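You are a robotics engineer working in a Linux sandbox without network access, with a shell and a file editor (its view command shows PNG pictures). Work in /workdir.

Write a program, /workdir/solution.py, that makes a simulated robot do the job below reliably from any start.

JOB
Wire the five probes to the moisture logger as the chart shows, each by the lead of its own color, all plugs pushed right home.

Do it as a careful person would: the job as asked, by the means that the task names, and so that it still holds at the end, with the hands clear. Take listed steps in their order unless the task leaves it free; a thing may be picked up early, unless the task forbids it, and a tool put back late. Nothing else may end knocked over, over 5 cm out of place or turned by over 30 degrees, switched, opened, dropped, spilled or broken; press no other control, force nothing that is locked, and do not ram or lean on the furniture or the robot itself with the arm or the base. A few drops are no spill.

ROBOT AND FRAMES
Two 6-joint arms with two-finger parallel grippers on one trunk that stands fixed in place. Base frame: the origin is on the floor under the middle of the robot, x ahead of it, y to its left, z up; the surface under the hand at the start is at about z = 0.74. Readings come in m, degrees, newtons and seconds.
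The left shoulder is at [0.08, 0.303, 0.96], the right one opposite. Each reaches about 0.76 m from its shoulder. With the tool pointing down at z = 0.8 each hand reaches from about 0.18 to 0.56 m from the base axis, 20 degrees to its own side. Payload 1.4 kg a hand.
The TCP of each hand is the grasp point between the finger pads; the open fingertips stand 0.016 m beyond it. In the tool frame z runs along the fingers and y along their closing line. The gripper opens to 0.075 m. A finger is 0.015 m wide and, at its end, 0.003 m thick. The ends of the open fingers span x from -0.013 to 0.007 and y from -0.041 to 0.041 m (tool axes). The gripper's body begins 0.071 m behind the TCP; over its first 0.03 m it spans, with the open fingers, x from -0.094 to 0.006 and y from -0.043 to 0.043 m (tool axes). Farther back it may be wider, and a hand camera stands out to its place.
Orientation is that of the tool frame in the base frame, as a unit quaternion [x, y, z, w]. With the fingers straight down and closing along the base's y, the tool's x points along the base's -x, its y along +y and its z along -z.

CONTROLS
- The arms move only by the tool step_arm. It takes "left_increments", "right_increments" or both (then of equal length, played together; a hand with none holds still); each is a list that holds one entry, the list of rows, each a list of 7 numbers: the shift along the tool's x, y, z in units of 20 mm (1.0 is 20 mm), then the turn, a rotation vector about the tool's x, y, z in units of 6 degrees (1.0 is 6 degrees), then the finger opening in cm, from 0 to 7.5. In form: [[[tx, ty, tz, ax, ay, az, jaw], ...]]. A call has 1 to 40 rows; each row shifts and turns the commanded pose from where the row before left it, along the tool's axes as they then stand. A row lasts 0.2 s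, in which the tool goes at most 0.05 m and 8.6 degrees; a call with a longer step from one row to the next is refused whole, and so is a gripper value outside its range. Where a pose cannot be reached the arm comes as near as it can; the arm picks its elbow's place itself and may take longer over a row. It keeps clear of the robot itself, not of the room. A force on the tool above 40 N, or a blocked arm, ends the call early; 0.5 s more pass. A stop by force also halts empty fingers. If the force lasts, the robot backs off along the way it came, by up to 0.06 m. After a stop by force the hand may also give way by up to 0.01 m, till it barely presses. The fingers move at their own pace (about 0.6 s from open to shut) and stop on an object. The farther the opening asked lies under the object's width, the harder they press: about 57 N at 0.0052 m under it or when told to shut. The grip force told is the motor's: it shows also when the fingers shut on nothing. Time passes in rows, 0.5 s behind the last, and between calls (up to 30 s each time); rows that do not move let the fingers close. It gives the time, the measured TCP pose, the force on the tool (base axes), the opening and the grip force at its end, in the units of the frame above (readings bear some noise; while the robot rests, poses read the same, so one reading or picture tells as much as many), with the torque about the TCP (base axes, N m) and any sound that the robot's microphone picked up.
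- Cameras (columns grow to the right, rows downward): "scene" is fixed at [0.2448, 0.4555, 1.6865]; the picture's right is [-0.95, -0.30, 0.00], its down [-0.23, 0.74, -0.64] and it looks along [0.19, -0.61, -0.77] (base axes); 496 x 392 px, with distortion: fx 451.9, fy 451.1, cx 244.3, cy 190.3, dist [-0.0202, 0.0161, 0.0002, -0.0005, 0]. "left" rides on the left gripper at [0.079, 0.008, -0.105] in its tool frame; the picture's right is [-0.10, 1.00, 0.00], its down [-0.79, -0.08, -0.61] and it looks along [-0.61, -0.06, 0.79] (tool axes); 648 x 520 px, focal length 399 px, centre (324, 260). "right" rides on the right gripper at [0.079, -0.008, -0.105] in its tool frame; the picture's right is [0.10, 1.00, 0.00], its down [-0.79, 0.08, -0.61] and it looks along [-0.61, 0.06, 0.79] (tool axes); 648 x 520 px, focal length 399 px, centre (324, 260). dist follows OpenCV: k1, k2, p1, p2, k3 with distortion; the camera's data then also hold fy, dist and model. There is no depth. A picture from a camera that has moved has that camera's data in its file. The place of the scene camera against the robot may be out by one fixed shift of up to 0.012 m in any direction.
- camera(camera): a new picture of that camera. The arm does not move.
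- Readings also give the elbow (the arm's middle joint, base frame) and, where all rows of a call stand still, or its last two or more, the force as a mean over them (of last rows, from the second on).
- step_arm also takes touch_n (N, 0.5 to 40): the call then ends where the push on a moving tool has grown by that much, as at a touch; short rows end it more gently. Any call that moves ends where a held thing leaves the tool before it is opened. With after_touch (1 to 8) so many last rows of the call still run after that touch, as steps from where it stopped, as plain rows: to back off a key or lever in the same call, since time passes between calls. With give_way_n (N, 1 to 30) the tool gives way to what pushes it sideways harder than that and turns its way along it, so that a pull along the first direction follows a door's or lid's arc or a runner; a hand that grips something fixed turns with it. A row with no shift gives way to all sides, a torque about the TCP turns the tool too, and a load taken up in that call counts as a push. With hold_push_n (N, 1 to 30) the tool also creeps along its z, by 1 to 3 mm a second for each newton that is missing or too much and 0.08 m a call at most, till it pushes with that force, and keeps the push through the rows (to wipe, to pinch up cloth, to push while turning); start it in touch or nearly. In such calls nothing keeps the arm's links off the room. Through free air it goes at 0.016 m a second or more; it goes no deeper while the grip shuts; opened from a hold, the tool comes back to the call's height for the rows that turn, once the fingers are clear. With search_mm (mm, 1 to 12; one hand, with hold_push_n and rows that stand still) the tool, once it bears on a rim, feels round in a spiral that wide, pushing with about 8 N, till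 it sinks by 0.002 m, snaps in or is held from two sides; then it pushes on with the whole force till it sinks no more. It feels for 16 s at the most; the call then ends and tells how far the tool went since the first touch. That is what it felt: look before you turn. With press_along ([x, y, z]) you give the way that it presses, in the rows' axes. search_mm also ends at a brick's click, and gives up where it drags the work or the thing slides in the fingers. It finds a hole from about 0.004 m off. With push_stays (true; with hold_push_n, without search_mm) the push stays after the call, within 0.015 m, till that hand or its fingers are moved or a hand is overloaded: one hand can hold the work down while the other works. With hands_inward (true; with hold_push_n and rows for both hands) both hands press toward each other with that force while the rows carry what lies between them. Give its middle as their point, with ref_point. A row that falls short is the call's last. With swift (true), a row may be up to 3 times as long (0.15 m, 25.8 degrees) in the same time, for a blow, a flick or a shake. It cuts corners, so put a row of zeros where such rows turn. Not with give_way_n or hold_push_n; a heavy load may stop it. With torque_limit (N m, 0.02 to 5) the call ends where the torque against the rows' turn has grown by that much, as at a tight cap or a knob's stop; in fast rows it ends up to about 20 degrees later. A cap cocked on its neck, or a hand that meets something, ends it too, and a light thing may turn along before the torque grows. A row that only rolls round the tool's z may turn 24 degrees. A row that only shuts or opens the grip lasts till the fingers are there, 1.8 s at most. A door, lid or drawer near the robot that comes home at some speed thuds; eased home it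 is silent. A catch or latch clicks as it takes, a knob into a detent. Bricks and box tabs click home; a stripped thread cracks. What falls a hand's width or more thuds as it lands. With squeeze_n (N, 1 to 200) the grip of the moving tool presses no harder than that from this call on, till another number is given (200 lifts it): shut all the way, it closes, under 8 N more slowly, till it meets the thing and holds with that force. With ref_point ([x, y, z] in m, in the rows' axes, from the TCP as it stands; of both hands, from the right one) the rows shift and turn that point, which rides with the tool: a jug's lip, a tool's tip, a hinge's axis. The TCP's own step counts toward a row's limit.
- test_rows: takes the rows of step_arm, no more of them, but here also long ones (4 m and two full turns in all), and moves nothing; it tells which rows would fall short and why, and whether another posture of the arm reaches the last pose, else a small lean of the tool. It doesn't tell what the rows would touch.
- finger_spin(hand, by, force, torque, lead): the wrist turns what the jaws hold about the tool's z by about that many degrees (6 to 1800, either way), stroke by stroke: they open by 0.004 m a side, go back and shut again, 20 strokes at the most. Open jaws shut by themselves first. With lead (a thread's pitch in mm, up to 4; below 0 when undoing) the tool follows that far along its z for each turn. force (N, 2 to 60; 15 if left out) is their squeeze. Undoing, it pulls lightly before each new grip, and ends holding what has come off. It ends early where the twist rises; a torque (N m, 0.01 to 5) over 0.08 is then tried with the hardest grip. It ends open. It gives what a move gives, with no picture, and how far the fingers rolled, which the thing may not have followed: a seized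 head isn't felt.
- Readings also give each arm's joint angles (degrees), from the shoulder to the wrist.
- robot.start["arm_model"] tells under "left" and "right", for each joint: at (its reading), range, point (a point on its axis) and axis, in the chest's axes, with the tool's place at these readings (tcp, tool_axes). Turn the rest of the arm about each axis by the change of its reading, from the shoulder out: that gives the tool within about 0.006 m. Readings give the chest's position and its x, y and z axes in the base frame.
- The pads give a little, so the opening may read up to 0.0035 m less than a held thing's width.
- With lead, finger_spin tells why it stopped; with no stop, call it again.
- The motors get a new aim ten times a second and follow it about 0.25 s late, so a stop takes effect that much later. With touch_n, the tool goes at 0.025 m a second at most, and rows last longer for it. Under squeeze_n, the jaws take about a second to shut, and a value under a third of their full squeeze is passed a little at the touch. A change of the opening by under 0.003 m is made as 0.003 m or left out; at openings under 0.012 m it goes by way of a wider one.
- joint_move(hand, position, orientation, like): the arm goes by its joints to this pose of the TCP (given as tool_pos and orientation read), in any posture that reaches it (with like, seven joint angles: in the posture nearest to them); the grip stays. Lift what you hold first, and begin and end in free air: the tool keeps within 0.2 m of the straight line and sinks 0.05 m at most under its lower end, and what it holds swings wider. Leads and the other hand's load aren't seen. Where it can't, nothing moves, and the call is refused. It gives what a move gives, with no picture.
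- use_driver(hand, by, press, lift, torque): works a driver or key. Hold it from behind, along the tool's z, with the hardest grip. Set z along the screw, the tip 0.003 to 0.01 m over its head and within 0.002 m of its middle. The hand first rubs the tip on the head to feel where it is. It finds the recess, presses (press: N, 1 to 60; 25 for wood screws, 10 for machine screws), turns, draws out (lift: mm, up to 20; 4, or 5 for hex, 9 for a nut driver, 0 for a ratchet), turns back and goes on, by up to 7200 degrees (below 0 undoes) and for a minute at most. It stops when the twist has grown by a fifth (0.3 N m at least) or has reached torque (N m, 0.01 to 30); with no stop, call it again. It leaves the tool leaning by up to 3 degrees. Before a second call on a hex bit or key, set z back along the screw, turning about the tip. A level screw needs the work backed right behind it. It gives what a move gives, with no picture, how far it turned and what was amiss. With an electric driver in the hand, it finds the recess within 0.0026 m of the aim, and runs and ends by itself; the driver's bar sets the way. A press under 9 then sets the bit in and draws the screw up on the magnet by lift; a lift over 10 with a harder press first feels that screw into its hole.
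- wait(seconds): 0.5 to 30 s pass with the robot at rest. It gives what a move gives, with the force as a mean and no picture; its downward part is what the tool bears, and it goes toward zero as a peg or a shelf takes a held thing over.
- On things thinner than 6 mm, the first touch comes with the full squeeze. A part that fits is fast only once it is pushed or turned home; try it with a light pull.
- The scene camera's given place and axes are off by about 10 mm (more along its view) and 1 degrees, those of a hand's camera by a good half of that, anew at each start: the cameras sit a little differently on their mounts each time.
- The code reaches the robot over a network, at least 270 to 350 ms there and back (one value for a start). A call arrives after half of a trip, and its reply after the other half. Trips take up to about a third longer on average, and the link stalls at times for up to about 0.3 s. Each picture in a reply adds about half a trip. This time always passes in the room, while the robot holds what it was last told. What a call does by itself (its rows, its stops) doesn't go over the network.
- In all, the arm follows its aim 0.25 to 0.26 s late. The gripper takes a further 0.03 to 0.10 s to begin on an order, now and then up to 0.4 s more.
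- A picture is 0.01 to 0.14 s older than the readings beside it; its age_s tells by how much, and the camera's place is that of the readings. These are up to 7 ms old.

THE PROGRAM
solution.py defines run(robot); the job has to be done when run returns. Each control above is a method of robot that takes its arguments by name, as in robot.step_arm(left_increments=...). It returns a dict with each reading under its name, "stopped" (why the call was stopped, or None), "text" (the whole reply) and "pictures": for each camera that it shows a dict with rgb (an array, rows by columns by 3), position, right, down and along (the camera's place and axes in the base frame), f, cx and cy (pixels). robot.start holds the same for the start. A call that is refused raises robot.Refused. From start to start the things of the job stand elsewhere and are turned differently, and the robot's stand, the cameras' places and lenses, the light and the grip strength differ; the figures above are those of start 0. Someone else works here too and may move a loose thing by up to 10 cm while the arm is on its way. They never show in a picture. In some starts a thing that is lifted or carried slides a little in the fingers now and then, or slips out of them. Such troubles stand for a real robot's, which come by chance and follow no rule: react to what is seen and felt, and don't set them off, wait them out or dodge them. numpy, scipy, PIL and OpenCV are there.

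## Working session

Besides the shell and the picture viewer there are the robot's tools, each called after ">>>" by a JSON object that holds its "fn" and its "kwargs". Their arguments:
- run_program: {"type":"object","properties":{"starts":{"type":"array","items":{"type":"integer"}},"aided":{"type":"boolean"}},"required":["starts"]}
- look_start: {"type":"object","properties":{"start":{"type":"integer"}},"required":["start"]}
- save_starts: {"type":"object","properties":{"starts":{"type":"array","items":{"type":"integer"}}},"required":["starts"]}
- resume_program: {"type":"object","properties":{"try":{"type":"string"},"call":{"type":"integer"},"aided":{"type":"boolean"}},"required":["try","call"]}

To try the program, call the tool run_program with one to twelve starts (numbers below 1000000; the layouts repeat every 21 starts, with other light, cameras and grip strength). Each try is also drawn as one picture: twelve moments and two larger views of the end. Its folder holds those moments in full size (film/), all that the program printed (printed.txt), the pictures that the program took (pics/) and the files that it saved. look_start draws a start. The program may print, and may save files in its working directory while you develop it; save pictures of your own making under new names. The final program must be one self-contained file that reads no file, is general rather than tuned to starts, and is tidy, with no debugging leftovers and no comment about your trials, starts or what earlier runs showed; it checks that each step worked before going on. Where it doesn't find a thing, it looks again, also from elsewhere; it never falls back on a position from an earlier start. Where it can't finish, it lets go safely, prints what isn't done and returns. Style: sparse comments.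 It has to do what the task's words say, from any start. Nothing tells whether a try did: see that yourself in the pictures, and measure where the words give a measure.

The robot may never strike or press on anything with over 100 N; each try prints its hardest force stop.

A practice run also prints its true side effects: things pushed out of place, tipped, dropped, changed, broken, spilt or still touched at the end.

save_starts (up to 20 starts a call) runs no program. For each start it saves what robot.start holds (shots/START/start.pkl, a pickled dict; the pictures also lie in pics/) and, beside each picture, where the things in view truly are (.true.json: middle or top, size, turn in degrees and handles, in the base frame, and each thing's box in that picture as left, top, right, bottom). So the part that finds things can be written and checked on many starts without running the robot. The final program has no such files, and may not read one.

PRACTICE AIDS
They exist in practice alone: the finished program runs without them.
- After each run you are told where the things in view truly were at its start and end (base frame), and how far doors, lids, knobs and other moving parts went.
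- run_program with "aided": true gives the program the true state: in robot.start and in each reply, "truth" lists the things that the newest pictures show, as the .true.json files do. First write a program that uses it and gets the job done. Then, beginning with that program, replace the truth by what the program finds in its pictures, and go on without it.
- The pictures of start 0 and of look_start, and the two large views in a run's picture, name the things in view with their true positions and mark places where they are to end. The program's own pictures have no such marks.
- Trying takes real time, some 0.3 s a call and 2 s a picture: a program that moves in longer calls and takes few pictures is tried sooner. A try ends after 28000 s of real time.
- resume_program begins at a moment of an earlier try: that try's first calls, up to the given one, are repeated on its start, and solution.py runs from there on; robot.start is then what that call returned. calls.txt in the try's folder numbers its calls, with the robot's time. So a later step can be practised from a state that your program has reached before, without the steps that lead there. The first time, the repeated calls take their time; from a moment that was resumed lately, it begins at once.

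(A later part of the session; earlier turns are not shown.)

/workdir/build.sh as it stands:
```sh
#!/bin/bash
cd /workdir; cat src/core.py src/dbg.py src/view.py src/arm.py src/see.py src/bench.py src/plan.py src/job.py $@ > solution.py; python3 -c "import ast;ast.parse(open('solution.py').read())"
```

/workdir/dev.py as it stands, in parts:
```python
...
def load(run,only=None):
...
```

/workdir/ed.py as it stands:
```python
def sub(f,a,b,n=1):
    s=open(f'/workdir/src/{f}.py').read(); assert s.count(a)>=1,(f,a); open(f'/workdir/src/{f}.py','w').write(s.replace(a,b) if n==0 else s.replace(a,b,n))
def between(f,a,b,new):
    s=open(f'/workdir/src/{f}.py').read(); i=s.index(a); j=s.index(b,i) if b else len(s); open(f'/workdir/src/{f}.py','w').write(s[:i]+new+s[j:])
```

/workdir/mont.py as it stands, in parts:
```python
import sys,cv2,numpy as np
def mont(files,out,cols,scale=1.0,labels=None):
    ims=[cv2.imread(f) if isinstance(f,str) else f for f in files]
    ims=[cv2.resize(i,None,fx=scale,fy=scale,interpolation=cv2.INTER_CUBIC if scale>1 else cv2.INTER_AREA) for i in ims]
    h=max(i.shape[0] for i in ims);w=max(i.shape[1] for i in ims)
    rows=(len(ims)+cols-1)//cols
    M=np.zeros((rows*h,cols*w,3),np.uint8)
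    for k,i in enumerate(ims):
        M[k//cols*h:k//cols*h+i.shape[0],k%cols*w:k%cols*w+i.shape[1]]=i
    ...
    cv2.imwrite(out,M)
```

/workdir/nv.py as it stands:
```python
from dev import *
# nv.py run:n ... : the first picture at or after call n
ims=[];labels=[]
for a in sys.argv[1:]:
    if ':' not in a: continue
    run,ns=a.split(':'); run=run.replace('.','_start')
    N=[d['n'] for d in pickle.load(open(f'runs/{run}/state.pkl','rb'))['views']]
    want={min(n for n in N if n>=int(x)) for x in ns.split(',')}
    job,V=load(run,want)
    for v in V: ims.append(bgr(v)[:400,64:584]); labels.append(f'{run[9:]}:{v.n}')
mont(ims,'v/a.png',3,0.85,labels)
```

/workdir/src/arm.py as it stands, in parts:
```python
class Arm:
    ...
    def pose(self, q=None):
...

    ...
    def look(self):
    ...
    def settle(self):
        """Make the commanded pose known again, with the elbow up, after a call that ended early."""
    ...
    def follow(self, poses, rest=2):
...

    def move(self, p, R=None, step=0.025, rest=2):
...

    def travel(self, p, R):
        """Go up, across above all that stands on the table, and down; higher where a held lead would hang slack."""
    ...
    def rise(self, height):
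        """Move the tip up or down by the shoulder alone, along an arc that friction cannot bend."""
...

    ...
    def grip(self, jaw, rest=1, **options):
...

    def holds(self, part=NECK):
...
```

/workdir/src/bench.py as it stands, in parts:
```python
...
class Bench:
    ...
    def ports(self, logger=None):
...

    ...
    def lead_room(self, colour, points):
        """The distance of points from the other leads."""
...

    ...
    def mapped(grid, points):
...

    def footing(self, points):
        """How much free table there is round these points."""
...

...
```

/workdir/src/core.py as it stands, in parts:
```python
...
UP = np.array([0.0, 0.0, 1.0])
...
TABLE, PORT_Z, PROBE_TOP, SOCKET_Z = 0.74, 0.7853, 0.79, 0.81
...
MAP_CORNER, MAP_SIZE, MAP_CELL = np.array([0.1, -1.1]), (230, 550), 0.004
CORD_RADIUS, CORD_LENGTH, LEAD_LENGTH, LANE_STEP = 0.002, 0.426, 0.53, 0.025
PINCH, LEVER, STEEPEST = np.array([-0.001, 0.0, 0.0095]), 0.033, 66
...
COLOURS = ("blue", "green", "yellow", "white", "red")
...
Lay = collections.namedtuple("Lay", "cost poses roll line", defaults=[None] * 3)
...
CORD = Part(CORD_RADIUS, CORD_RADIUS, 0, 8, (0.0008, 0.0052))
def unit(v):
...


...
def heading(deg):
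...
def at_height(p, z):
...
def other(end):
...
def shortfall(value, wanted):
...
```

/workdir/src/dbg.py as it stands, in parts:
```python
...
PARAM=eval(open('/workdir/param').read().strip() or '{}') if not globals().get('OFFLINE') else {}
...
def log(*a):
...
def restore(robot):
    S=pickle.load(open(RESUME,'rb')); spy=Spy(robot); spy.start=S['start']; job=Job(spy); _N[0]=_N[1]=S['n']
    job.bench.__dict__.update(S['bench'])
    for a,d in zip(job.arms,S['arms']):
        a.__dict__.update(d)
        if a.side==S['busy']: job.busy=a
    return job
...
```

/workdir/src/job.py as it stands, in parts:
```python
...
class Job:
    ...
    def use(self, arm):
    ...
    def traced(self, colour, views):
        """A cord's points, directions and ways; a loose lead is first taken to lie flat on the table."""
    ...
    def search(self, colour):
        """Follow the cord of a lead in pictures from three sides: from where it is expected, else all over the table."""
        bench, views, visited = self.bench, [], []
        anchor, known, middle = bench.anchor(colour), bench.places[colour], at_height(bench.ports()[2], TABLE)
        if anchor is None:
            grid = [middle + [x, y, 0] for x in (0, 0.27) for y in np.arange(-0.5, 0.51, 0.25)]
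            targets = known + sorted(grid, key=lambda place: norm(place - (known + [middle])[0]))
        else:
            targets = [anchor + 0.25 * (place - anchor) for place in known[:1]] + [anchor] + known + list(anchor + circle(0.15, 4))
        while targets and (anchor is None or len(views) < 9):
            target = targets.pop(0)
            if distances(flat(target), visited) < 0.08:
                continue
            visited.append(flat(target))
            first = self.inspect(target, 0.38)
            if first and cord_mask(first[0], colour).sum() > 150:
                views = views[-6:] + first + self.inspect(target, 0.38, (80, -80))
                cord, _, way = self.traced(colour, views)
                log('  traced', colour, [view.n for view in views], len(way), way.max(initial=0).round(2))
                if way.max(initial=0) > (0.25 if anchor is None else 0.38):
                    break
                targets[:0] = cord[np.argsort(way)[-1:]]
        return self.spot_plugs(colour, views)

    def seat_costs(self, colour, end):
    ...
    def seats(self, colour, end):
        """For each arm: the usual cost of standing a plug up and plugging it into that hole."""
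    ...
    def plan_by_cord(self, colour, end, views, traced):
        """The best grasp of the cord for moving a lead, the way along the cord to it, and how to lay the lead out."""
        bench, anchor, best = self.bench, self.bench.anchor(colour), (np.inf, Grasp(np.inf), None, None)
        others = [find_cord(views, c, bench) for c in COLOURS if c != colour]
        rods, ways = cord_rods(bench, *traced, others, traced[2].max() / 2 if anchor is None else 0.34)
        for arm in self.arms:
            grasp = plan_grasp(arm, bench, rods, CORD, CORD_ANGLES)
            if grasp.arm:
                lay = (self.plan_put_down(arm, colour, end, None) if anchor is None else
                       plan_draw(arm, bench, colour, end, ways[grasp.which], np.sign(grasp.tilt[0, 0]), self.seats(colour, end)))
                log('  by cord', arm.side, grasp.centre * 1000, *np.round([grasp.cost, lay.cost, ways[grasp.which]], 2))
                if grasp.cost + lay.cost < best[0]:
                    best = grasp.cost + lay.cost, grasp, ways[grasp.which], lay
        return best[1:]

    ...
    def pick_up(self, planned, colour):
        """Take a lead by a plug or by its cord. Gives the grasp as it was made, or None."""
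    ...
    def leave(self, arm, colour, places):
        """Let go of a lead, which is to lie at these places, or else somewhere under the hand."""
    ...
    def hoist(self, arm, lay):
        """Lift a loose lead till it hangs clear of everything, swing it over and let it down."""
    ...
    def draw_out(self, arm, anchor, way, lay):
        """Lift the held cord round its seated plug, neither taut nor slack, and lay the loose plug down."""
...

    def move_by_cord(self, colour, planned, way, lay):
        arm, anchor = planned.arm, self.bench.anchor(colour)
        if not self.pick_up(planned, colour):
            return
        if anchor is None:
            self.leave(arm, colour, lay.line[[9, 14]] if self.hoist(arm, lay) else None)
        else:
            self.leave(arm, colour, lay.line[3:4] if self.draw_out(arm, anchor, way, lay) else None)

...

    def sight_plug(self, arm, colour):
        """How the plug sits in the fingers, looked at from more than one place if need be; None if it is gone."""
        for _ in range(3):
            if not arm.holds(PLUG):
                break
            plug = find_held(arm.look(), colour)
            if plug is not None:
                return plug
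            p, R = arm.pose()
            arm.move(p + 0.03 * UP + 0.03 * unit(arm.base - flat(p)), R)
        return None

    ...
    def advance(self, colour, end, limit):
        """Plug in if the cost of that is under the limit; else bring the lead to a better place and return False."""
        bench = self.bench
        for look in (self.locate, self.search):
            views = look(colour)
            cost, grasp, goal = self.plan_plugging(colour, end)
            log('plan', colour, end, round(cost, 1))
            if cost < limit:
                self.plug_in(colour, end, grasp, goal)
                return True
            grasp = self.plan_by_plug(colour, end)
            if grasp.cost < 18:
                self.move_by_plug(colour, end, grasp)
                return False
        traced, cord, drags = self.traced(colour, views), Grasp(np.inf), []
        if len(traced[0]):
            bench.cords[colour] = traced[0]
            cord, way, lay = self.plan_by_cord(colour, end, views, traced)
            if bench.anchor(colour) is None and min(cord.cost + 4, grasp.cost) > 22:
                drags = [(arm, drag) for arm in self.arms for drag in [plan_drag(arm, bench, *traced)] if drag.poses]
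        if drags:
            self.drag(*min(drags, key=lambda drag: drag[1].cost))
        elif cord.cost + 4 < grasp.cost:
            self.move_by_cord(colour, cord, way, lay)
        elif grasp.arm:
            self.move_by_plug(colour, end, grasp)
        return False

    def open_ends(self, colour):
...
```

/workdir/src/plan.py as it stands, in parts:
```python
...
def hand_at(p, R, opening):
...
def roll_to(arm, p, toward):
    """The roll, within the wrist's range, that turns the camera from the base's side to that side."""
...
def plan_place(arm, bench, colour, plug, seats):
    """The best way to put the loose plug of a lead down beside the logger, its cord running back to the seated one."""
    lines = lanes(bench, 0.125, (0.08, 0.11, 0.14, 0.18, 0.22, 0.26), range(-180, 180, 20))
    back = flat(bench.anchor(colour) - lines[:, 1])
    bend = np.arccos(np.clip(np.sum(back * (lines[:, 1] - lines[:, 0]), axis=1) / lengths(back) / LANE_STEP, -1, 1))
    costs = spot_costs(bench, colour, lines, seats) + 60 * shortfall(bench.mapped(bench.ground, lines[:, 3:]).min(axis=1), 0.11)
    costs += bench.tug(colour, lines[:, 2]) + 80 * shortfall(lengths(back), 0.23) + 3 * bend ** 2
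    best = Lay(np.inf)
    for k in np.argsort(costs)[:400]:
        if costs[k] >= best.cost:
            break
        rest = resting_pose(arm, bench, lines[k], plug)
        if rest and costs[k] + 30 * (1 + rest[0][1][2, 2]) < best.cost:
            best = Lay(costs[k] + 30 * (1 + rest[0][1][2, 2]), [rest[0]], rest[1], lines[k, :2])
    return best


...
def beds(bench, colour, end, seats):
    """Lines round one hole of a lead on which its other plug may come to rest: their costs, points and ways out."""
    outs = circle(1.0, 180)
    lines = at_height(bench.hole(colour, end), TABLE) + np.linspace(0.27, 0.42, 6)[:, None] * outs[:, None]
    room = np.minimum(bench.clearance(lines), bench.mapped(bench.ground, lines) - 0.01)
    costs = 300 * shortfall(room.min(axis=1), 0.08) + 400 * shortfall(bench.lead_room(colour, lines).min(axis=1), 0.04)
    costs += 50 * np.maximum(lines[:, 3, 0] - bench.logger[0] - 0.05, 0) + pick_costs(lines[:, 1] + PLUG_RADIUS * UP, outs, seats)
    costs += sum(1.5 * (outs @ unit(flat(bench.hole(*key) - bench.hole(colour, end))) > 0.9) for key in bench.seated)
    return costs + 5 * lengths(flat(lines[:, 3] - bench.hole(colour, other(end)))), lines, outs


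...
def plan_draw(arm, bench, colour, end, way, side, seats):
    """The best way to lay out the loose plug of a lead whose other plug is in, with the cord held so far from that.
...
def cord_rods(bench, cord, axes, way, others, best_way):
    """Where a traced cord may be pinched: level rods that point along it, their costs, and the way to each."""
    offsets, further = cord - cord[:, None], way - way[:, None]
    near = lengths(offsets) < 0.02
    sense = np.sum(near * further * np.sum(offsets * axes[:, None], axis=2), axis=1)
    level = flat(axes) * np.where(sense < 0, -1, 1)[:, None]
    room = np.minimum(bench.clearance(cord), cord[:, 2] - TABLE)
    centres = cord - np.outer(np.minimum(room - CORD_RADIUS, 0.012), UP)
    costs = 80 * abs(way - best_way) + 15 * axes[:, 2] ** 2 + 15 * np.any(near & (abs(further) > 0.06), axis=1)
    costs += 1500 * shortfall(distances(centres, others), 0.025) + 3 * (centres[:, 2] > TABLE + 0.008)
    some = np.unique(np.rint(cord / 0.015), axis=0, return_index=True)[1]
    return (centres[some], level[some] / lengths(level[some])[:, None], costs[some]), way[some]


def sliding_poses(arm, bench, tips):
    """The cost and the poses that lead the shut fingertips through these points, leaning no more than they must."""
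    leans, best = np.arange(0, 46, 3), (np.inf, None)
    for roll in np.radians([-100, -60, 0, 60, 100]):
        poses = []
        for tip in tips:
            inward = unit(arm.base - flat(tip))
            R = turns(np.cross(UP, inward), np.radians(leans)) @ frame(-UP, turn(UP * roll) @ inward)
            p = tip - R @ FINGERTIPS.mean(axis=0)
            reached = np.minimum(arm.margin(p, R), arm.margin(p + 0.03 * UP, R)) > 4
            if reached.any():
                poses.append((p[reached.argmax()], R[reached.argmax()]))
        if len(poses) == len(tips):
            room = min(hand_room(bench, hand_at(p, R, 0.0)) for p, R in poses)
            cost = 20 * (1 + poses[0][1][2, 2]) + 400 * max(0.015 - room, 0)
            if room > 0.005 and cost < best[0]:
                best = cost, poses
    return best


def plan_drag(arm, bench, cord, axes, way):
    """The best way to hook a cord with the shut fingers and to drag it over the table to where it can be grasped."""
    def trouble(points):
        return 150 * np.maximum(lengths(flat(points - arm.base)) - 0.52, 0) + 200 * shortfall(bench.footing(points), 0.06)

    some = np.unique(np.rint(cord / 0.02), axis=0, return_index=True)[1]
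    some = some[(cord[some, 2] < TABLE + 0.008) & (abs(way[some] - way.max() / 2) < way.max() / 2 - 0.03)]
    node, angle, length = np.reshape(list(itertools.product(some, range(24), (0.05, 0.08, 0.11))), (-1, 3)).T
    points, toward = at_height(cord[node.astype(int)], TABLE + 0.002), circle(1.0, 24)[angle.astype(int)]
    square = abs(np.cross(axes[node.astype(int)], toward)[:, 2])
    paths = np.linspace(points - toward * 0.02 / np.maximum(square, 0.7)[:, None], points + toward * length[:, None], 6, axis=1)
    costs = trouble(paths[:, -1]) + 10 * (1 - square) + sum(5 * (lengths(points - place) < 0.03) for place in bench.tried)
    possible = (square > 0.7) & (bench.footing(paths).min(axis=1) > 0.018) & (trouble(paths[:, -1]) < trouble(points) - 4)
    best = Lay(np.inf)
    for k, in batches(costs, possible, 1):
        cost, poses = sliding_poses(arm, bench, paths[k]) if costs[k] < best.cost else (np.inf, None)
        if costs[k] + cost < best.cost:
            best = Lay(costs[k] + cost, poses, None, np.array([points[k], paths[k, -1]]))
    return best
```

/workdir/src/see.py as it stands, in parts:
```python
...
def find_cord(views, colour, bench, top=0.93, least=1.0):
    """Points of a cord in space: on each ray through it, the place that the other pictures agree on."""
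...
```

View /workdir/v/a.png

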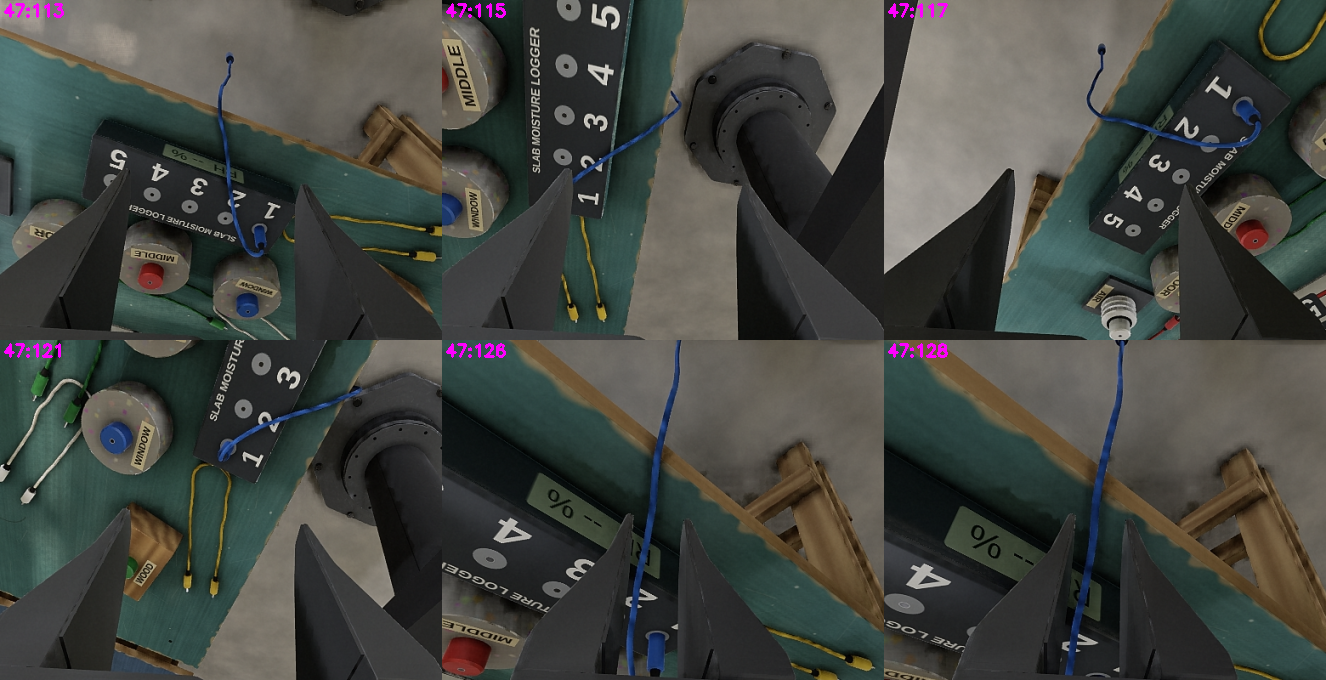

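```bash
cd /workdir && cp -r src old/src_034 && cat > p1.py <<'EOF'
from ed import *
sub('src/plan.py','''def sliding_poses(arm, bench, tips):
    """The cost and the poses that lead the shut fingertips through these points, leaning no more than they must."""
    leans, best = np.arange(0, 46, 3), (np.inf, None)
    for roll in np.radians([-100, -60, 0, 60, 100]):
''','''def sliding_poses(arm, bench, tips, rolls, opening):
    """The cost and the poses that lead the fingertips through these points, leaning no more than they must."""
    leans, best = np.arange(0, 46, 3), (np.inf, None)
    for roll in rolls:
''')
sub('src/plan.py','hand_at(p, R, 0.0)) for p, R in poses)','hand_at(p, R, opening)) for p, R in poses)')
sub('src/plan.py','''        cost, poses = sliding_poses(arm, bench, paths[k]) if costs[k] < best.cost else (np.inf, None)
''','''        if costs[k] >= best.cost:
            break
        cost, poses = sliding_poses(arm, bench, paths[k], np.radians([-100, -60, 0, 60, 100]), 0.0)
''')
open('src/plan.py','a').write('''

def plan_reel(arm, bench, colour, end, way, side, seats):
    """The best line on which fingers that hold a cord too near its seated plug can slide further out along it."""
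    best, anchor = Lay(np.inf), bench.anchor(colour)
    first = np.sqrt(max((way - 0.025) ** 2 - (anchor[2] - TABLE) ** 2, 0))
    for cost, line, out in sorted(zip(*beds(bench, colour, other(end), seats)), key=lambda bed: bed[0])[:60]:
        tips = at_height(anchor, TABLE + 0.002) + np.outer(np.linspace(first, GOOD_WAY - 0.02, 6), out)
        if cost < best.cost and bench.footing(tips).min() > 0.018:
            roll = roll_to(arm, tips[0], side * unit(out - heading(0)))
            extra, poses = sliding_poses(arm, bench, tips, [roll], 0.013)
            if cost + extra < best.cost:
                best = Lay(cost + extra, poses, roll, line)
    return best
''')
sub('src/core.py','CORD_RADIUS, CORD_LENGTH, LEAD_LENGTH, LANE_STEP = 0.002, 0.426, 0.53, 0.025','CORD_RADIUS, CORD_LENGTH, LEAD_LENGTH, GOOD_WAY, LANE_STEP = 0.002, 0.426, 0.53, 0.34, 0.025')
sub('src/job.py','if anchor is None else 0.34)','if anchor is None else GOOD_WAY)')
between('src/job.py','    def move_by_cord(','    def sight_plug(','''    def move_by_cord(self, colour, end, planned, way, lay):
        arm, anchor = planned.arm, self.bench.anchor(colour)
        if not self.pick_up(planned, colour):
            return
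        if anchor is None:
            self.leave(arm, colour, lay.line[[9, 14]] if self.hoist(arm, lay) else None)
            return
        hold = np.sign(planned.tilt[0, 0]), self.seats(colour, end)
        reel = plan_reel(arm, self.bench, colour, end, way, *hold) if way < GOOD_WAY - 0.07 else Lay(np.inf)
        if reel.poses:
            self.reel_in(arm, anchor, way, reel)
            way, lay = GOOD_WAY, plan_draw(arm, self.bench, colour, end, GOOD_WAY, *hold)
        self.leave(arm, colour, lay.line[3:4] if arm.holds() and self.draw_out(arm, anchor, way, lay) else None)

    def slide(self, arm, poses, jaw):
        """Set the fingertips down, open them so far and draw them over the table."""
        p, R = poses[0]
        arm.move(p + 0.002 * UP, R, 0.008)
        for _ in range(6):
            if arm.rise(-0.004) > -0.002:
                break
        sink = (arm.pose()[0][2] - p[2] - 0.01) * UP
        arm.grip(jaw)
        log("  look", arm.look().n)
        arm.follow([pose for (a, A), (b, B) in zip(poses, poses[1:]) for pose in arm.line((a + sink, A), (b + sink, B), 0.007)])
        log("  look", arm.look().n)

    def reel_in(self, arm, anchor, way, lay):
        """Haul up a plug that hangs over the table's rim: let its cord run between the fingers and pinch it anew."""
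        log('reel', lay.poses[0][0] * 1000, lay.poses[-1][0] * 1000, round(lay.cost, 1), np.degrees(lay.roll))
        p, R = lay.poses[0]
        if self.draw_out(arm, anchor, way, lay._replace(poses=[(p + 0.06 * UP, R)])):
            self.slide(arm, lay.poses, 1.3)
            arm.grip(0, squeeze_n=20)
            arm.grip(0, 2, squeeze_n=CORD.squeeze)

    def drag(self, arm, lay):
        """Hook a cord with the shut fingertips and draw it nearer."""
        log('drag', arm.side, lay.line * 1000, round(lay.cost, 1), 'lean', np.degrees(np.arccos(-lay.poses[0][1][2, 2])).round())
        p, R = lay.poses[0]
        self.bench.tried.append(lay.line[0])
        self.use(arm).settle()
        arm.jaw = 2.4
        if arm.travel(p + 0.03 * UP, R):
            arm.grip(0, 2)
            self.slide(arm, lay.poses, 0)
            p, R = arm.pose()
            arm.move(p + 0.04 * UP, R, 0.012, 0)

''')
sub('src/job.py','self.move_by_cord(colour, cord, way, lay)','self.move_by_cord(colour, end, cord, way, lay)')
sub('src/job.py','''                if way.max(initial=0) > (0.25 if anchor is None else 0.38):
                    break
''','''                if way.max(initial=0) > (0.25 if anchor is None else 0.38):
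                    break
                if anchor is not None and len(way) and bench.mapped(bench.ground, cord[way.argmax()]) < 0.008:
                    break
''')
sub('src/plan.py','bench.mapped(bench.ground, lines) - 0.01)','bench.mapped(bench.ground, lines) - 0.02)')
EOF
python3 p1.py && ./build.sh && echo "{'resume':'/workdir/runs/034_start47/ck103.pkl','limit':200}" > param; cat ed.py
```

```text
def sub(f,a,b,n=1):
    s=open(f'/workdir/src/{f}.py').read(); assert s.count(a)>=1,(f,a); open(f'/workdir/src/{f}.py','w').write(s.replace(a,b) if n==0 else s.replace(a,b,n))
def between(f,a,b,new):
    s=open(f'/workdir/src/{f}.py').read(); i=s.index(a); j=s.index(b,i) if b else len(s); open(f'/workdir/src/{f}.py','w').write(s[:i]+new+s[j:])Traceback (most recent call last):
  File "/workdir/p1.py", line 2, in <module>
    sub('src/plan.py','''def sliding_poses(arm, bench, tips):
    ~~~^^^^^^^^^^^^^^^^^^^^^^^^^^^^^^^^^^^^^^^^^^^^^^^^^^^^^^
        """The cost and the poses that lead the shut fingertips through these points, leaning no more than they must."""
        ^^^^^^^^^^^^^^^^^^^^^^^^^^^^^^^^^^^^^^^^^^^^^^^^^^^^^^^^^^^^^^^^^^^^^^^^^^^^^^^^^^^^^^^^^^^^^^^^^^^^^^^^^^^^^^^^
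    ...<5 lines>...
        for roll in rolls:
        ^^^^^^^^^^^^^^^^^^
    ''')
    ^^^^
  File "/workdir/ed.py", line 2, in sub
    s=open(f'/workdir/src/{f}.py').read(); assert s.count(a)>=1,(f,a); open(f'/workdir/src/{f}.py','w').write(s.replace(a,b) if n==0 else s.replace(a,b,n))
      ~~~~^^^^^^^^^^^^^^^^^^^^^^^^
FileNotFoundError: [Errno 2] No such file or directory: '/workdir/src/src/plan.py.py'
```

>>> {"fn": "resume_program", "kwargs": {"try": "034_start47", "call": 103, "aided": true}}

```text
start 47: the program ran to its end; ended at 357 s after 41 calls; force stops 0; side effects: none; picture: runs/035_start47/film.png
truly, at the start (base frame, m): blue probe lead middle [0.448, -0.598, 0.743]; blue probe plug middle [0.386, -0.487, 0.746], turned 25.0 degrees; blue probe plug middle [0.431, -0.472, 0.746], turned 49.0 degrees; green probe lead middle [0.641, -0.21, 0.743]; green probe plug middle [0.653, -0.081, 0.746], turned 154.0 degrees; green probe plug middle [0.698, -0.099, 0.746], turned 152.0 degrees; yellow probe lead middle [0.436, 0.0, 0.743]; yellow probe plug middle [0.385, 0.117, 0.746], turned 45.0 degrees; yellow probe plug middle [0.431, 0.127, 0.746], turned 24.0 degrees; white probe lead middle [0.684, -0.037, 0.743]; white probe plug middle [0.722, 0.085, 0.746], turned 125.0 degrees; white probe plug middle [0.765, 0.062, 0.746], turned 138.0 degrees; red probe lead middle [0.66, -0.611, 0.743]; red probe plug middle [0.636, -0.486, 0.746], turned 39.0 degrees; red probe plug middle [0.684, -0.486, 0.746], turned 170.0 degrees; long walnut block middle [0.402, 0.645, 0.749], turned -91.0 degrees
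truly, at the end (base frame, m): blue probe lead middle [0.36, -0.206, 0.7]; blue probe plug middle [0.336, -0.213, 0.488], turned -47.0 degrees; blue probe plug middle [0.441, -0.138, 0.797], turned -57.0 degrees; green probe lead middle [0.641, -0.21, 0.743]; green probe plug middle [0.653, -0.081, 0.746], turned 154.0 degrees; green probe plug middle [0.698, -0.099, 0.746], turned 152.0 degrees; yellow probe lead middle [0.436, 0.0, 0.743]; yellow probe plug middle [0.385, 0.117, 0.746], turned 45.0 degrees; yellow probe plug middle [0.431, 0.127, 0.746], turned 24.0 degrees; white probe lead middle [0.684, -0.037, 0.743]; white probe plug middle [0.722, 0.085, 0.746], turned 125.0 degrees; white probe plug middle [0.765, 0.062, 0.746], turned 138.0 degrees; red probe lead middle [0.66, -0.611, 0.743]; red probe plug middle [0.636, -0.486, 0.746], turned 39.0 degrees; red probe plug middle [0.684, -0.486, 0.746], turned 170.0 degrees; long walnut block middle [0.402, 0.645, 0.749], turned -91.0 degrees
Stopped early: the logger was not found
Not done: the blue lead is not in its port.
Not done: the blue lead is not in its probe.
Not done: the green lead is not in its port.
Not done: the green lead is not in its probe.
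Not done: the yellow lead is not in its port.
Not done: the yellow lead is not in its probe.
Not done: the white lead is not in its port.
Not done: the white lead is not in its probe.
Not done: the red lead is not in its port.
Not done: the red lead is not in its probe.
```

```bash
cd /workdir && sed -i "s#sub('src/\([a-z]*\).py'#sub('\1'#; s#between('src/\([a-z]*\).py'#between('\1'#" p1.py && python3 p1.py && ./build.sh && echo "{'resume':'/workdir/runs/034_start47/ck103.pkl','limit':200}" > param && echo OK
```

```text
OK
```

>>> {"fn": "resume_program", "kwargs": {"try": "034_start47", "call": 103, "aided": true}}

```text
start 47: the program crashed; ended at 483 s after 97 calls; force stops 0; side effects: ml yellow lead b is still touched; ml yellow lead is still touched; picture: runs/036_start47/film.png
truly, at the start (base frame, m): blue probe lead middle [0.448, -0.598, 0.743]; blue probe plug middle [0.386, -0.487, 0.746], turned 25.0 degrees; blue probe plug middle [0.431, -0.472, 0.746], turned 49.0 degrees; green probe lead middle [0.641, -0.21, 0.743]; green probe plug middle [0.653, -0.081, 0.746], turned 154.0 degrees; green probe plug middle [0.698, -0.099, 0.746], turned 152.0 degrees; yellow probe lead middle [0.436, 0.0, 0.743]; yellow probe plug middle [0.385, 0.117, 0.746], turned 45.0 degrees; yellow probe plug middle [0.431, 0.127, 0.746], turned 24.0 degrees; white probe lead middle [0.684, -0.037, 0.743]; white probe plug middle [0.722, 0.085, 0.746], turned 125.0 degrees; white probe plug middle [0.765, 0.062, 0.746], turned 138.0 degrees; red probe lead middle [0.66, -0.611, 0.743]; red probe plug middle [0.636, -0.486, 0.746], turned 39.0 degrees; red probe plug middle [0.684, -0.486, 0.746], turned 170.0 degrees; long walnut block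 middle [0.402, 0.645, 0.749], turned -91.0 degrees
truly, at the end (base frame, m): blue probe lead middle [0.36, -0.206, 0.7]; blue probe plug middle [0.336, -0.213, 0.488], turned -47.0 degrees; blue probe plug middle [0.441, -0.138, 0.797], turned -60.0 degrees; green probe lead middle [0.641, -0.21, 0.743]; green probe plug middle [0.653, -0.081, 0.746], turned 154.0 degrees; green probe plug middle [0.698, -0.099, 0.746], turned 152.0 degrees; yellow probe lead middle [0.434, -0.368, 0.836]; yellow probe plug middle [0.438, -0.228, 0.797], turned -69.0 degrees; yellow probe plug middle [0.431, -0.39, 0.842], turned -83.0 degrees; white probe lead middle [0.684, -0.037, 0.743]; white probe plug middle [0.722, 0.085, 0.746], turned 125.0 degrees; white probe plug middle [0.765, 0.062, 0.746], turned 138.0 degrees; red probe lead middle [0.66, -0.611, 0.743]; red probe plug middle [0.636, -0.486, 0.746], turned 39.0 degrees; red probe plug middle [0.684, -0.486, 0.746], turned 170.0 degrees; door slab core middle [0.567, -0.371, 0.775], turned -92.0 degrees
Traceback (most recent call last):
  File "solution.py", line 2220, in run
    job.wire(colour)
    ~~~~~~~~^^^^^^^^
  File "solution.py", line 2184, in wire
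    moves = 0 if self.advance(colour, self.open_ends(colour)[0], 9 + 4 * moves) else moves + 1
                 ~~~~~~~~~~~~^^^^^^^^^^^^^^^^^^^^^^^^^^^^^^^^^^^^^^^^^^^^^^^^^^
  File "solution.py", line 2154, in advance
    self.plug_in(colour, end, grasp, goal)
    ~~~~~~~~~~~~^^^^^^^^^^^^^^^^^^^^^^^^^^
  File "solution.py", line 2131, in plug_in
    ready = self.stand_up(arm, colour, angle_of(gripped(grasp)), goal)
  File "solution.py", line 2009, in stand_up
    plug = self.sight_plug(arm, colour)
  File "solution.py", line 1967, in sight_plug
    plug = find_held(arm.look(), colour)
                     ~~~~~~~~^^
  File "solution.py", line 404, in look
    picture = self.robot.camera(camera=self.side)["pictures"][self.side]
              ~~~~~~~~~~~~~~~~~^^^^^^^^^^^^^^^^^^
  File "solution.py", line 184, in f
    if _N[0]>PARAM.get('limit',1500): raise SystemError('limit')
                                      ^^^^^^^^^^^^^^^^^^^^^^^^^^
SystemError: limit
```

```bash
cd /workdir && python3 - <<'EOF'
from ed import *
sub('dbg',"    job.bench.__dict__.update(S['bench'])\n","    job.bench.__dict__.update(S['bench'])\n    if PARAM.get('only'): job.order=lambda:[c for c in PARAM['only'] if job.open_ends(c)]; job.verify=lambda:None\n")
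EOF
./build.sh && echo "{'resume':'/workdir/runs/034_start47/ck103.pkl','limit':220,'only':['blue']}" > param && echo OK
```

```text
OK
```

>>> {"fn": "resume_program", "kwargs": {"try": "034_start47", "call": 103, "aided": true}}

```text
start 47: the program crashed; ended at 571 s after 117 calls; force stops 0; side effects: none; picture: runs/037_start47/film.png
truly, at the start (base frame, m): blue probe lead middle [0.448, -0.598, 0.743]; blue probe plug middle [0.386, -0.487, 0.746], turned 25.0 degrees; blue probe plug middle [0.431, -0.472, 0.746], turned 49.0 degrees; green probe lead middle [0.641, -0.21, 0.743]; green probe plug middle [0.653, -0.081, 0.746], turned 154.0 degrees; green probe plug middle [0.698, -0.099, 0.746], turned 152.0 degrees; yellow probe lead middle [0.436, 0.0, 0.743]; yellow probe plug middle [0.385, 0.117, 0.746], turned 45.0 degrees; yellow probe plug middle [0.431, 0.127, 0.746], turned 24.0 degrees; white probe lead middle [0.684, -0.037, 0.743]; white probe plug middle [0.722, 0.085, 0.746], turned 125.0 degrees; white probe plug middle [0.765, 0.062, 0.746], turned 138.0 degrees; red probe lead middle [0.66, -0.611, 0.743]; red probe plug middle [0.636, -0.486, 0.746], turned 39.0 degrees; red probe plug middle [0.684, -0.486, 0.746], turned 170.0 degrees; long walnut block middle [0.402, 0.645, 0.749], turned -91.0 degrees
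truly, at the end (base frame, m): blue probe lead middle [0.379, -0.182, 0.74]; blue probe plug middle [0.334, -0.185, 0.539], turned -84.0 degrees; green probe lead middle [0.641, -0.21, 0.743]; green probe plug middle [0.698, -0.099, 0.746], turned 152.0 degrees; white probe lead middle [0.684, -0.037, 0.743]; white probe plug middle [0.722, 0.085, 0.746], turned 125.0 degrees; white probe plug middle [0.765, 0.062, 0.746], turned 138.0 degrees; red probe lead middle [0.66, -0.611, 0.743]; red probe plug middle [0.636, -0.486, 0.746], turned 39.0 degrees; red probe plug middle [0.684, -0.486, 0.746], turned 170.0 degrees; air probe stand middle [0.52, -0.485, 0.775], turned -92.0 degrees; door slab core middle [0.567, -0.371, 0.775], turned -92.0 degrees; moisture logger middle [0.433, -0.227, 0.762], turned -92.0 degrees; middle slab core middle [0.555, -0.244, 0.775], turned -82.0 degrees; long walnut block middle [0.402, 0.645, 0.749], turned -91.0 degrees; long walnut block middle [0.474, 0.645, 0.749], turned -89.0 degrees
Traceback (most recent call last):
  File "solution.py", line 2221, in run
    job.wire(colour)
    ~~~~~~~~^^^^^^^^
  File "solution.py", line 2185, in wire
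    moves = 0 if self.advance(colour, self.open_ends(colour)[0], 9 + 4 * moves) else moves + 1
                 ~~~~~~~~~~~~^^^^^^^^^^^^^^^^^^^^^^^^^^^^^^^^^^^^^^^^^^^^^^^^^^
  File "solution.py", line 2151, in advance
    views = look(colour)
  File "solution.py", line 1692, in search
    first = self.inspect(target, 0.38)
  File "solution.py", line 1649, in inspect
    views = list(filter(None, (self.glance(target, distance, roll) for roll in rolls)))
  File "solution.py", line 1649, in <genexpr>
    views = list(filter(None, (self.glance(target, distance, roll) for roll in rolls)))
                               ~~~~~~~~~~~^^^^^^^^^^^^^^^^^^^^^^^^
  File "solution.py", line 1566, in glance
    self.use(arm).travel(p, R)
    ~~~~~~~~~~~~~~~~~~~~^^^^^^
  File "solution.py", line 494, in travel
    return self.follow(self.line(now, first, 0.03) + across + self.line(last, (p, R), 0.025))
           ~~~~~~~~~~~^^^^^^^^^^^^^^^^^^^^^^^^^^^^^^^^^^^^^^^^^^^^^^^^^^^^^^^^^^^^^^^^^^^^^^^
  File "solution.py", line 469, in follow
    return self.play(self.leading([q for q in track if self.kin.margin(q) > -3]), rest)
           ~~~~~~~~~^^^^^^^^^^^^^^^^^^^^^^^^^^^^^^^^^^^^^^^^^^^^^^^^^^^^^^^^^^^^^^^^^^^
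  File "solution.py", line 430, in play
    reply = self.robot.step_arm(**{self.side + "_increments": [rows]}, **options)
  File "solution.py", line 184, in f
    if _N[0]>PARAM.get('limit',1500): raise SystemError('limit')
                                      ^^^^^^^^^^^^^^^^^^^^^^^^^^
SystemError: limit
```

```bash
cd /workdir && python3 dg.py 037_start47; cut -c1-170 runs/037_start47/log.txt | head -90
```

```text
== runs/037_start47
103 b v1 probe:inf tr0.18 b v3 probe:inf GRc[0,0,-12][4,1,7][4,0,7] DRAW
128 b v1 probe:inf tr0.26 b v3 probe:inf GRc[0,0,0][0,0,10][2,0,11] DRAW
151 b v1 probe:inf tr0.24 b v3 probe:inf GRc[0,0,0][0,-1,10][1,-2,12] DRAW
174 b v1 probe:inf tr0.24 b v3 probe:inf GRc[0,0,0][1,0,10][2,-2,11] DRAW
197 b v1 probe:inf tr0.25 b v3 probe:inf GRc[0,0,0][0,1,-8][6,0,0] MISS
218 b v1 probe:inf
CHECKPOINT 103
#104 right t 265.6 p [ 381.1 -487.3  901.5] lag [ 0.   0.7  1.  -0.8 -0.2 -0.3] F [2.2 0.1 2.5] open 74.4 0.1 elbow 79.6 79.5 
#105 pic right p [ 381.1 -487.3  901.5]
located blue 1 views TRUE [ 336. -213.  488.]2 [ 441. -138.  797.]1
plan blue probe inf
#106 right t 270.1 p [ 348.4 -248.  1035.3] lag [ 0.2 -1.   0.9  0.5  0.6 -0.5] F [6.2 0.5 4.1] open 74.4 0.0 elbow 80.0 80.1 
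#107 pic right p [ 348.8 -250.  1035.3]
  lid 107 0.68 [1.7 0. ] share 1.0
#108 right t 275.2 p [ 412.2 -287.5 1039.4] lag [-0.4  1.  -1.1  0.6 -0.5 -0.6] F [-8.2 -0.5 -4.5] open 74.4 0.0 elbow 74.4 74.3 
#109 pic right p [ 412.1 -285.  1039.4]
#110 right t 283.0 p [ 372.6 -180.  1038.7] lag [ 0.4 -0.9  0.6 -0.6  0.6  1. ] F [6.9 1.4 4.4] open 74.4 0.0 elbow 79.8 79.8 
#111 pic right p [ 373.4 -182.2 1038.7]
  lid 109 0.64 [-2.2 -0.4] share 0.9
  lid 111 0.71 [ 1.9 -2. ] share 0.96
  traced blue [107, 109, 111] 81 0.18
located blue 3 views TRUE [ 329.9 -212.3  488. ]2 [ 434.9 -137.3  797. ]1
plan blue probe inf
  by cord left [ 338.3 -221.3  747.6] 29.99 28.19 0.16
  by cord right [ 338.3 -221.3  747.6] 19.81 22.35 0.16
grasp right 0.002 [ 338.3 -221.3  747.6] cost 19.8 [ -0.   0. -12.] 0.022
#113 right t 292.3 p [ 324.6 -230.7  819.2] lag [ 0.3  0.4  1.  -1.  -0.3 -0.3] F [-0.4  0.9  2.9] open 22.0 0.1 elbow 130.1 130.0 
#114 pic right p [ 324.6 -230.7  819.2]
  seen 114 (array([ 0.3, -0.4,  0. ]), array([-78.6, -61.8]))
#115 right t 294.4 p [ 330.7 -229.   784.7] lag [ 0.5  0.7  0.7 -1.   0.6  1.1] F [ 1.2 -1.   2.7] open 22.0 0.1 elbow 131.5 131.4 
#116 pic right p [ 330.7 -229.   784.7]
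  seen 116 (array([ 0.3, -0.4,  0. ]), array([-78.6, -61.8]))
#117 right t 296.1 p [ 332.5 -228.   774.9] lag [ 0.5  0.7  0.7 -1.   0.6  0.9] F [ 1.3 -0.8  3.1] open 22.0 0.1 elbow 131.5 131.4 
#118 right t 297.7 p [ 336.6 -224.3  774.7] lag [ 0.4  0.8 -0.2 -0.5  0.1  0.8] F [-1.4 -1.4  1.8] open 22.0 0.0 elbow 131.5 131.4 
#119 right t 299.5 p [ 333.8 -224.5  757.2] lag [ 0.2  1.   0.3 -0.4  0.6  0.4] F [ 1.2 -0.8  2.8] open 22.0 0.1 elbow 132.0 132.1 
#120 right t 300.7 p [ 334.4 -224.6  755.2] lag [ 0.2  1.6 -1.  -1.8  0.5 -0.8] F [-7.2 -2.   7.1] open 21.7 0.1 elbow 131.8 131.7 
#121 right t 302.1 p [ 333.8 -224.5  754.8] lag [-0.   2.3 -0.2 -0.   0.1 -0. ] F [-3.7 -1.1  9.7] open 21.7 0.2 elbow 131.8 131.8 
  off [3.9 1.3 7.3]
#122 right t 305.1 p [ 335.1 -225.9  754.8] lag [-0.   2.   0.4 -0.6 -0.5 -0.1] F [-3.8 -0.9 10.1] open 3.1 23.7 elbow 131.3 131.2 
#123 right t 306.3 p [ 335.  -225.8  754.8] lag [ 0.1  2.   0.3 -0.6 -0.4 -0.1] F [-3.3 -1.2  9. ] open 3.4 10.2 elbow 131.3 131.2 
  off3 [ 3.8 -0.5  7.3]
#124 right t 307.8 p [ 330.5 -228.7  781.8] lag [-0.4 -1.   0.5  0.3 -0.6 -0.9] F [ 2.4  2.4 -2.5] open 3.4 11.0 elbow 131.7 131.7 
  holds True 0.0034
draw [ 407.8 -494.7  740. ] 22.4 [22.8 69. ]
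#125 right t 315.4 p [ 426.5 -223.   888.9] lag [-0.1  1.  -1.1  0.4  0.4 -0.4] F [-8.2 -1.2 -2.5] open 3.4 10.9 elbow 87.9 87.9 
#126 right t 318.3 p [ 425.6 -187.   817.8] lag [ 0.5  1.7  0.3 -1.3 -0.6 -0.8] F [ 0.4 -1.4  4. ] open 3.4 10.8 elbow 93.0 93.0 
#127 right t 324.1 p [ 425.8 -189.4  815.3] lag [ 0.4  1.3  0.3 -1.1 -0.6 -0.6] F [-0.7 -1.3  2.5] open 24.5 0.0 elbow 93.1 93.1 
#128 right t 325.9 p [ 427.4 -187.2  863.1] lag [ 0.3 -1.5 -0.9  1.  -0.4 -0.5] F [-0.1 -0.1 -3.2] open 24.5 0.0 elbow 87.6 87.6 
CHECKPOINT 128
#129 right t 333.4 p [ 377.6 -490.2  902.3] lag [-0.1  1.3  0.3 -0.4  0.   0.5] F [0.2 0.4 2.7] open 74.7 0.0 elbow 80.2 80.3 
#130 pic right p [ 377.6 -490.2  902.3]
located blue 1 views TRUE [ 326.9 -187.3  560. ]1 [ 434.9 -136.3  797. ]1
plan blue probe inf
#131 right t 337.9 p [ 347.8 -249.6 1033.9] lag [ 0.3 -0.3 -0.2  1.2 -0.3 -0.5] F [5.5 0.3 4. ] open 74.7 0.1 elbow 81.1 81.2 
#132 pic right p [ 347.8 -249.6 1033.9]
  lid 132 0.67 [0.1 0.1] share 1.0
#133 right t 343.1 p [ 413.4 -288.5 1039.4] lag [-0.3  0.9 -1.   0.7  0.5 -0.9] F [-5.8 -0.1 -5. ] open 74.7 0.0 elbow 74.0 74.1 
#134 pic right p [ 413.3 -286.1 1039.4]
#135 right t 350.9 p [ 373.1 -179.6 1037.7] lag [ 0.2 -1.2  0.8 -0.8  0.3  0.2] F [5.7 0.3 3.3] open 74.7 0.1 elbow 79.6 79.6 
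#136 pic right p [ 374.  -181.8 1037.7]
  lid 134 0.65 [-1.2  0.2] share 0.91
  lid 136 0.66 [ 2.3 -2.1] share 0.96
  traced blue [132, 134, 136] 111 0.26
located blue 3 views TRUE [ 326.9 -187.3  560. ]1 [ 434.9 -136.3  797. ]1
plan blue probe inf
  by cord left [ 324.2 -191.9  742. ] 22.44 37.14 0.26
  by cord right [ 356.7 -190.2  779.7] 20.23 22.35 0.19
grasp right 0.002 [ 356.7 -190.2  779.7] cost 20.2 [-0.  0.  0.] 0.022
#138 right t 361.9 p [ 357.8 -190.1  853. ] lag [ 0.4  0.7  1.1 -0.8 -0.4 -0.4] F [-0.5  0.   2.6] open 22.9 0.1 elbow 102.8 102.8 
#139 pic right p [ 357.8 -190.1  853. ]
  seen 139 (array([-0. ,  0.5,  0. ]), array([-99.6,  -8.9]))
#140 right t 364.0 p [ 358.4 -190.7  817.4] lag [ 0.5  0.5  1.5 -1.2  0.6  0.7] F [1.2 0.4 3.2] open 22.9 0.1 elbow 105.9 105.9 
#141 pic right p [ 358.4 -190.7  817.4]
  seen 141 (array([ 0.1, -1. ,  0. ]), array([-99.6,  -8.9]))
#142 right t 365.8 p [ 357.3 -190.1  808.3] lag [ 0.4  0.6  1.5 -1.4 -0.6  0.6] F [ 1.  -0.7  3.2] open 22.9 0.0 elbow 106.8 106.8 
#143 right t 367.9 p [ 356.2 -190.   790. ] lag [ 0.3  0.8  1.1 -1.3 -0.5  0.7] F [0.  0.2 2.9] open 22.9 0.1 elbow 108.4 108.3 
#144 right t 369.4 p [ 356.5 -190.7  784.1] lag [ 0.4  1.1  0.8 -0.9  0.5  0.6] F [ 1.1 -0.1  3.6] open 22.9 0.1 elbow 109.0 109.0 
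  off [0.2 0.  9.6]
#145 right t 372.0 p [ 354.9 -191.   782.7] lag [ 0.3  1.1  0.4 -0.6  0.5  0.6] F [0.8 0.2 2.8] open 3.1 23.4 elbow 109.4 109.4 
#146 right t 373.2 p [ 354.9 -191.   782.6] lag [ 0.3  1.   0.4 -0.6  0.5  0.6] F [ 0.4 -0.4  2.6] open 3.4 10.3 elbow 109.5 109.4 
  off3 [ 1.8 -0.1 11. ]
#147 right t 375.1 p [ 358.3 -192.2  814. ] lag [-0.3 -1.2 -0.7  0.4 -0.5 -0.4] F [ 0.6  1.5 -3.2] open 3.4 10.6 elbow 106.8 106.7 
  holds True 0.0034
draw [ 407.8 -494.7  740. ] 22.4 [-15.   72.9]
#148 right t 382.5 p [ 425.2 -239.2  905.2] lag [ 0.3  0.6 -0.5  0.2 -0.  -0.7] F [-4.5 -1.7 -1.5] open 3.4 10.3 elbow 87.5 87.5 
#149 right t 385.5 p [ 425.6 -216.6  816.9] lag [ 0.2  0.9  1.3 -1.9  0.2 -0.7] F [0.1 0.3 3.8] open 3.4 10.5 elbow 96.0 96.1 
#150 right t 386.8 p [ 426.3 -216.2  816.6] lag [ 0.2  0.9  1.4 -1.9  0.3 -0.7] F [ 0.  -0.5  2.6] open 23.6 0.1 elbow 96.1 96.0 
#151 right t 388.6 p [ 428.1 -216.3  864.2] lag [ 0.3 -1.5 -1.   1.1  0.3 -0.6] F [-1.1 -1.3 -2.8] open 23.6 0.0 elbow 90.6 90.7 
CHECKPOINT 151
#152 right t 395.6 p [ 379.5 -489.2  905.3] lag [-0.1  1.4  0.9 -0.9 -0.4  0.8] F [0.8 0.3 3.1] open 75.0 0.0 elbow 79.5 79.7 
#153 pic right p [ 379.5 -489.2  905.3]
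located blue 1 views TRUE [ 327.9 -193.3  553. ]1 [ 434.9 -137.3  797. ]0
plan blue probe inf
#154 right t 400.4 p [ 349.8 -250.4 1034.4] lag [ 0.4 -0.9  0.5  0.9  0.9 -0.3] F [6.3 1.5 3.6] open 75.0 0.0 elbow 80.3 80.4 
#155 pic right p [ 349.8 -250.4 1034.4]
  lid 155 0.66 [1.2 0.7] share 1.0
```

```bash
cd /workdir && python3 - <<'EOF'
from ed import *
between('plan','def plan_reel(',None,'''def plan_reel(arm, bench, colour, end, way, side, seats):
    """The best line on which fingers that hold a cord too near its seated plug can slide further out along it."""
    best, anchor = Lay(np.inf), bench.anchor(colour)
    first = np.sqrt(max((way - 0.025) ** 2 - (anchor[2] - TABLE) ** 2, 0))
    for cost, line, out in sorted(zip(*beds(bench, colour, other(end), seats)), key=lambda bed: bed[0]):
        tips = at_height(anchor, TABLE + 0.002) + np.outer(np.linspace(first, GOOD_WAY - 0.02, 8), out)
        room = bench.lead_room(colour, tips).min()
        cost += 500 * shortfall(room, 0.04)
        if cost < best.cost and min(bench.footing(tips).min(), room) > 0.018:
            roll = roll_to(arm, tips[0], side * unit(out - heading(0)))
            extra, poses = sliding_poses(arm, bench, tips, [roll], 0.013)
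            if cost + extra < best.cost:
                best = Lay(cost + extra, poses, roll, line)
    return best
''')
sub('job','''        others = [find_cord(views, c, bench) for c in COLOURS if c != colour]
        rods, ways = cord_rods(bench, *traced, others, ''','''        others = {c: find_cord(views, c, bench) for c in COLOURS if c != colour}
        bench.cords.update({c: cloud for c, cloud in others.items() if not self.open_ends(c)})
        rods, ways = cord_rods(bench, *traced, others.values(), ''')
sub('plan','costs = 80 * abs(way - best_way) + ','costs = 80 * abs(way - best_way) + 100 * shortfall(way, best_way - 0.11) + ')
EOF
cat > t54.py <<'EOF'
from dev import *
log=lambda *a:print(*a)
import dev; dev.log=log
def state(run,ck,ns):
    job,V=load(run,set(ns)); S=pickle.load(open(f'runs/{run}/ck{ck}.pkl','rb')); job.bench.__dict__.update(S['bench']); return job,V
for run,ck,ns in (('037_start47',128,(132,134,136)),('034_start47',1255,range(1258,1266))):
    job,V=state(run,ck,ns); b=job.bench
    print([v.n for v in V], 'strip',b.mapped(b.ground,b.ports()-0.047*heading(0))*1000)
    tr=job.traced('blue',V); t=time.time()
    g,way,lay=job.plan_by_cord('blue','probe',V,tr)
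    print(Rot.from_matrix(g.tilt).as_euler('ZXY',degrees=True),way)
    for arm in job.arms:
      for w in (way,0.16):
        r=plan_reel(arm,b,'blue','probe',w,np.sign(g.tilt[0,0]),job.seats('blue','probe'))
        print(arm.side,w,r.cost,r.poses and (r.poses[0][0]*1000,r.poses[-1][0]*1000,np.degrees(r.roll),np.degrees(np.arccos(-r.poses[-1][1][2,2]))),time.time()-t)
EOF
python3 t54.py
```

```text
[132, 134, 136] strip [53.9 53.5 51.9 49.3 51.2]
  by cord left [ 324.2 -191.9  742. ] 22.44 37.14 0.26
  by cord right [ 324.2 -191.9  742. ] 21.64 22.35 0.26
[ -0.   0. -12.] 0.2552546038383557
left 0.2552546038383557 inf None 1.2132558822631836
left 0.16 inf None 1.3862836360931396
right 0.2552546038383557 inf None 1.5722112655639648
right 0.16 inf None 1.7410712242126465
[1260, 1262, 1264] strip [20.6 22.4 23.4 23.5 27.3]Traceback (most recent call last):
  File "/workdir/t54.py", line 11, in <module>
    print(Rot.from_matrix(g.tilt).as_euler('ZXY',degrees=True),way)
          ~~~~~~~~~~~~~~~^^^^^^^^
  File "scipy/spatial/transform/_rotation.pyx", line 1128, in scipy.spatial.transform._rotation.Rotation.from_matrix
ValueError: Expected `matrix` to have shape (3, 3) or (N, 3, 3), got ()
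```

```bash
cd /workdir && sed -n '/CHECKPOINT 1255/,$p' runs/034_start47/log.txt | grep -v '^#\|lid' | cut -c1-160; python3 nv.py 034.47:1260,1262,1264,1268,1279,1281
```

```text
CHECKPOINT 1255
located blue 1 views TRUE [ 323.8 -197.1  527. ]2 [ 401.8 -137.1  797. ]0
plan blue probe inf
  traced blue [1262, 1264, 1266] 71 0.2
  traced blue [1262, 1264, 1266, 1268, 1270, 1272] 114 0.2
  traced blue [1262, 1264, 1266, 1268, 1270, 1272, 1274, 1276, 1278] 127 0.2
located blue 9 views TRUE [ 323.4 -197.5  527. ]2 [ 401.4 -137.5  797. ]0
plan blue probe inf
  by cord left [ 338.  -186.4  769. ] 33.83 33.35 0.15
  by cord right [ 338.  -186.4  769. ] 33.67 32.19 0.15
grasp right 0.002 [ 338.  -186.4  769. ] cost 33.7 [ -0.   0. -24.] 0.022
  seen 1281 (array([ 0., -0.,  0.]), array([-99.3,  11.6]))
  seen 1283 (array([0.1, 1. , 0. ]), array([-99.3,  11.6]))
  off [ 5.2 -0.8  9.7]
  off3 [ 4.6 -1.8 10. ]
  holds True 0.0037
draw [ 399.6 -496.7  740. ] 32.2 [-30.3  70.2]
CHECKPOINT 1294
located blue 1 views TRUE [ 318.4 -206.5  528. ]3 [ 401.4 -137.5  797. ]0
plan blue probe inf
```

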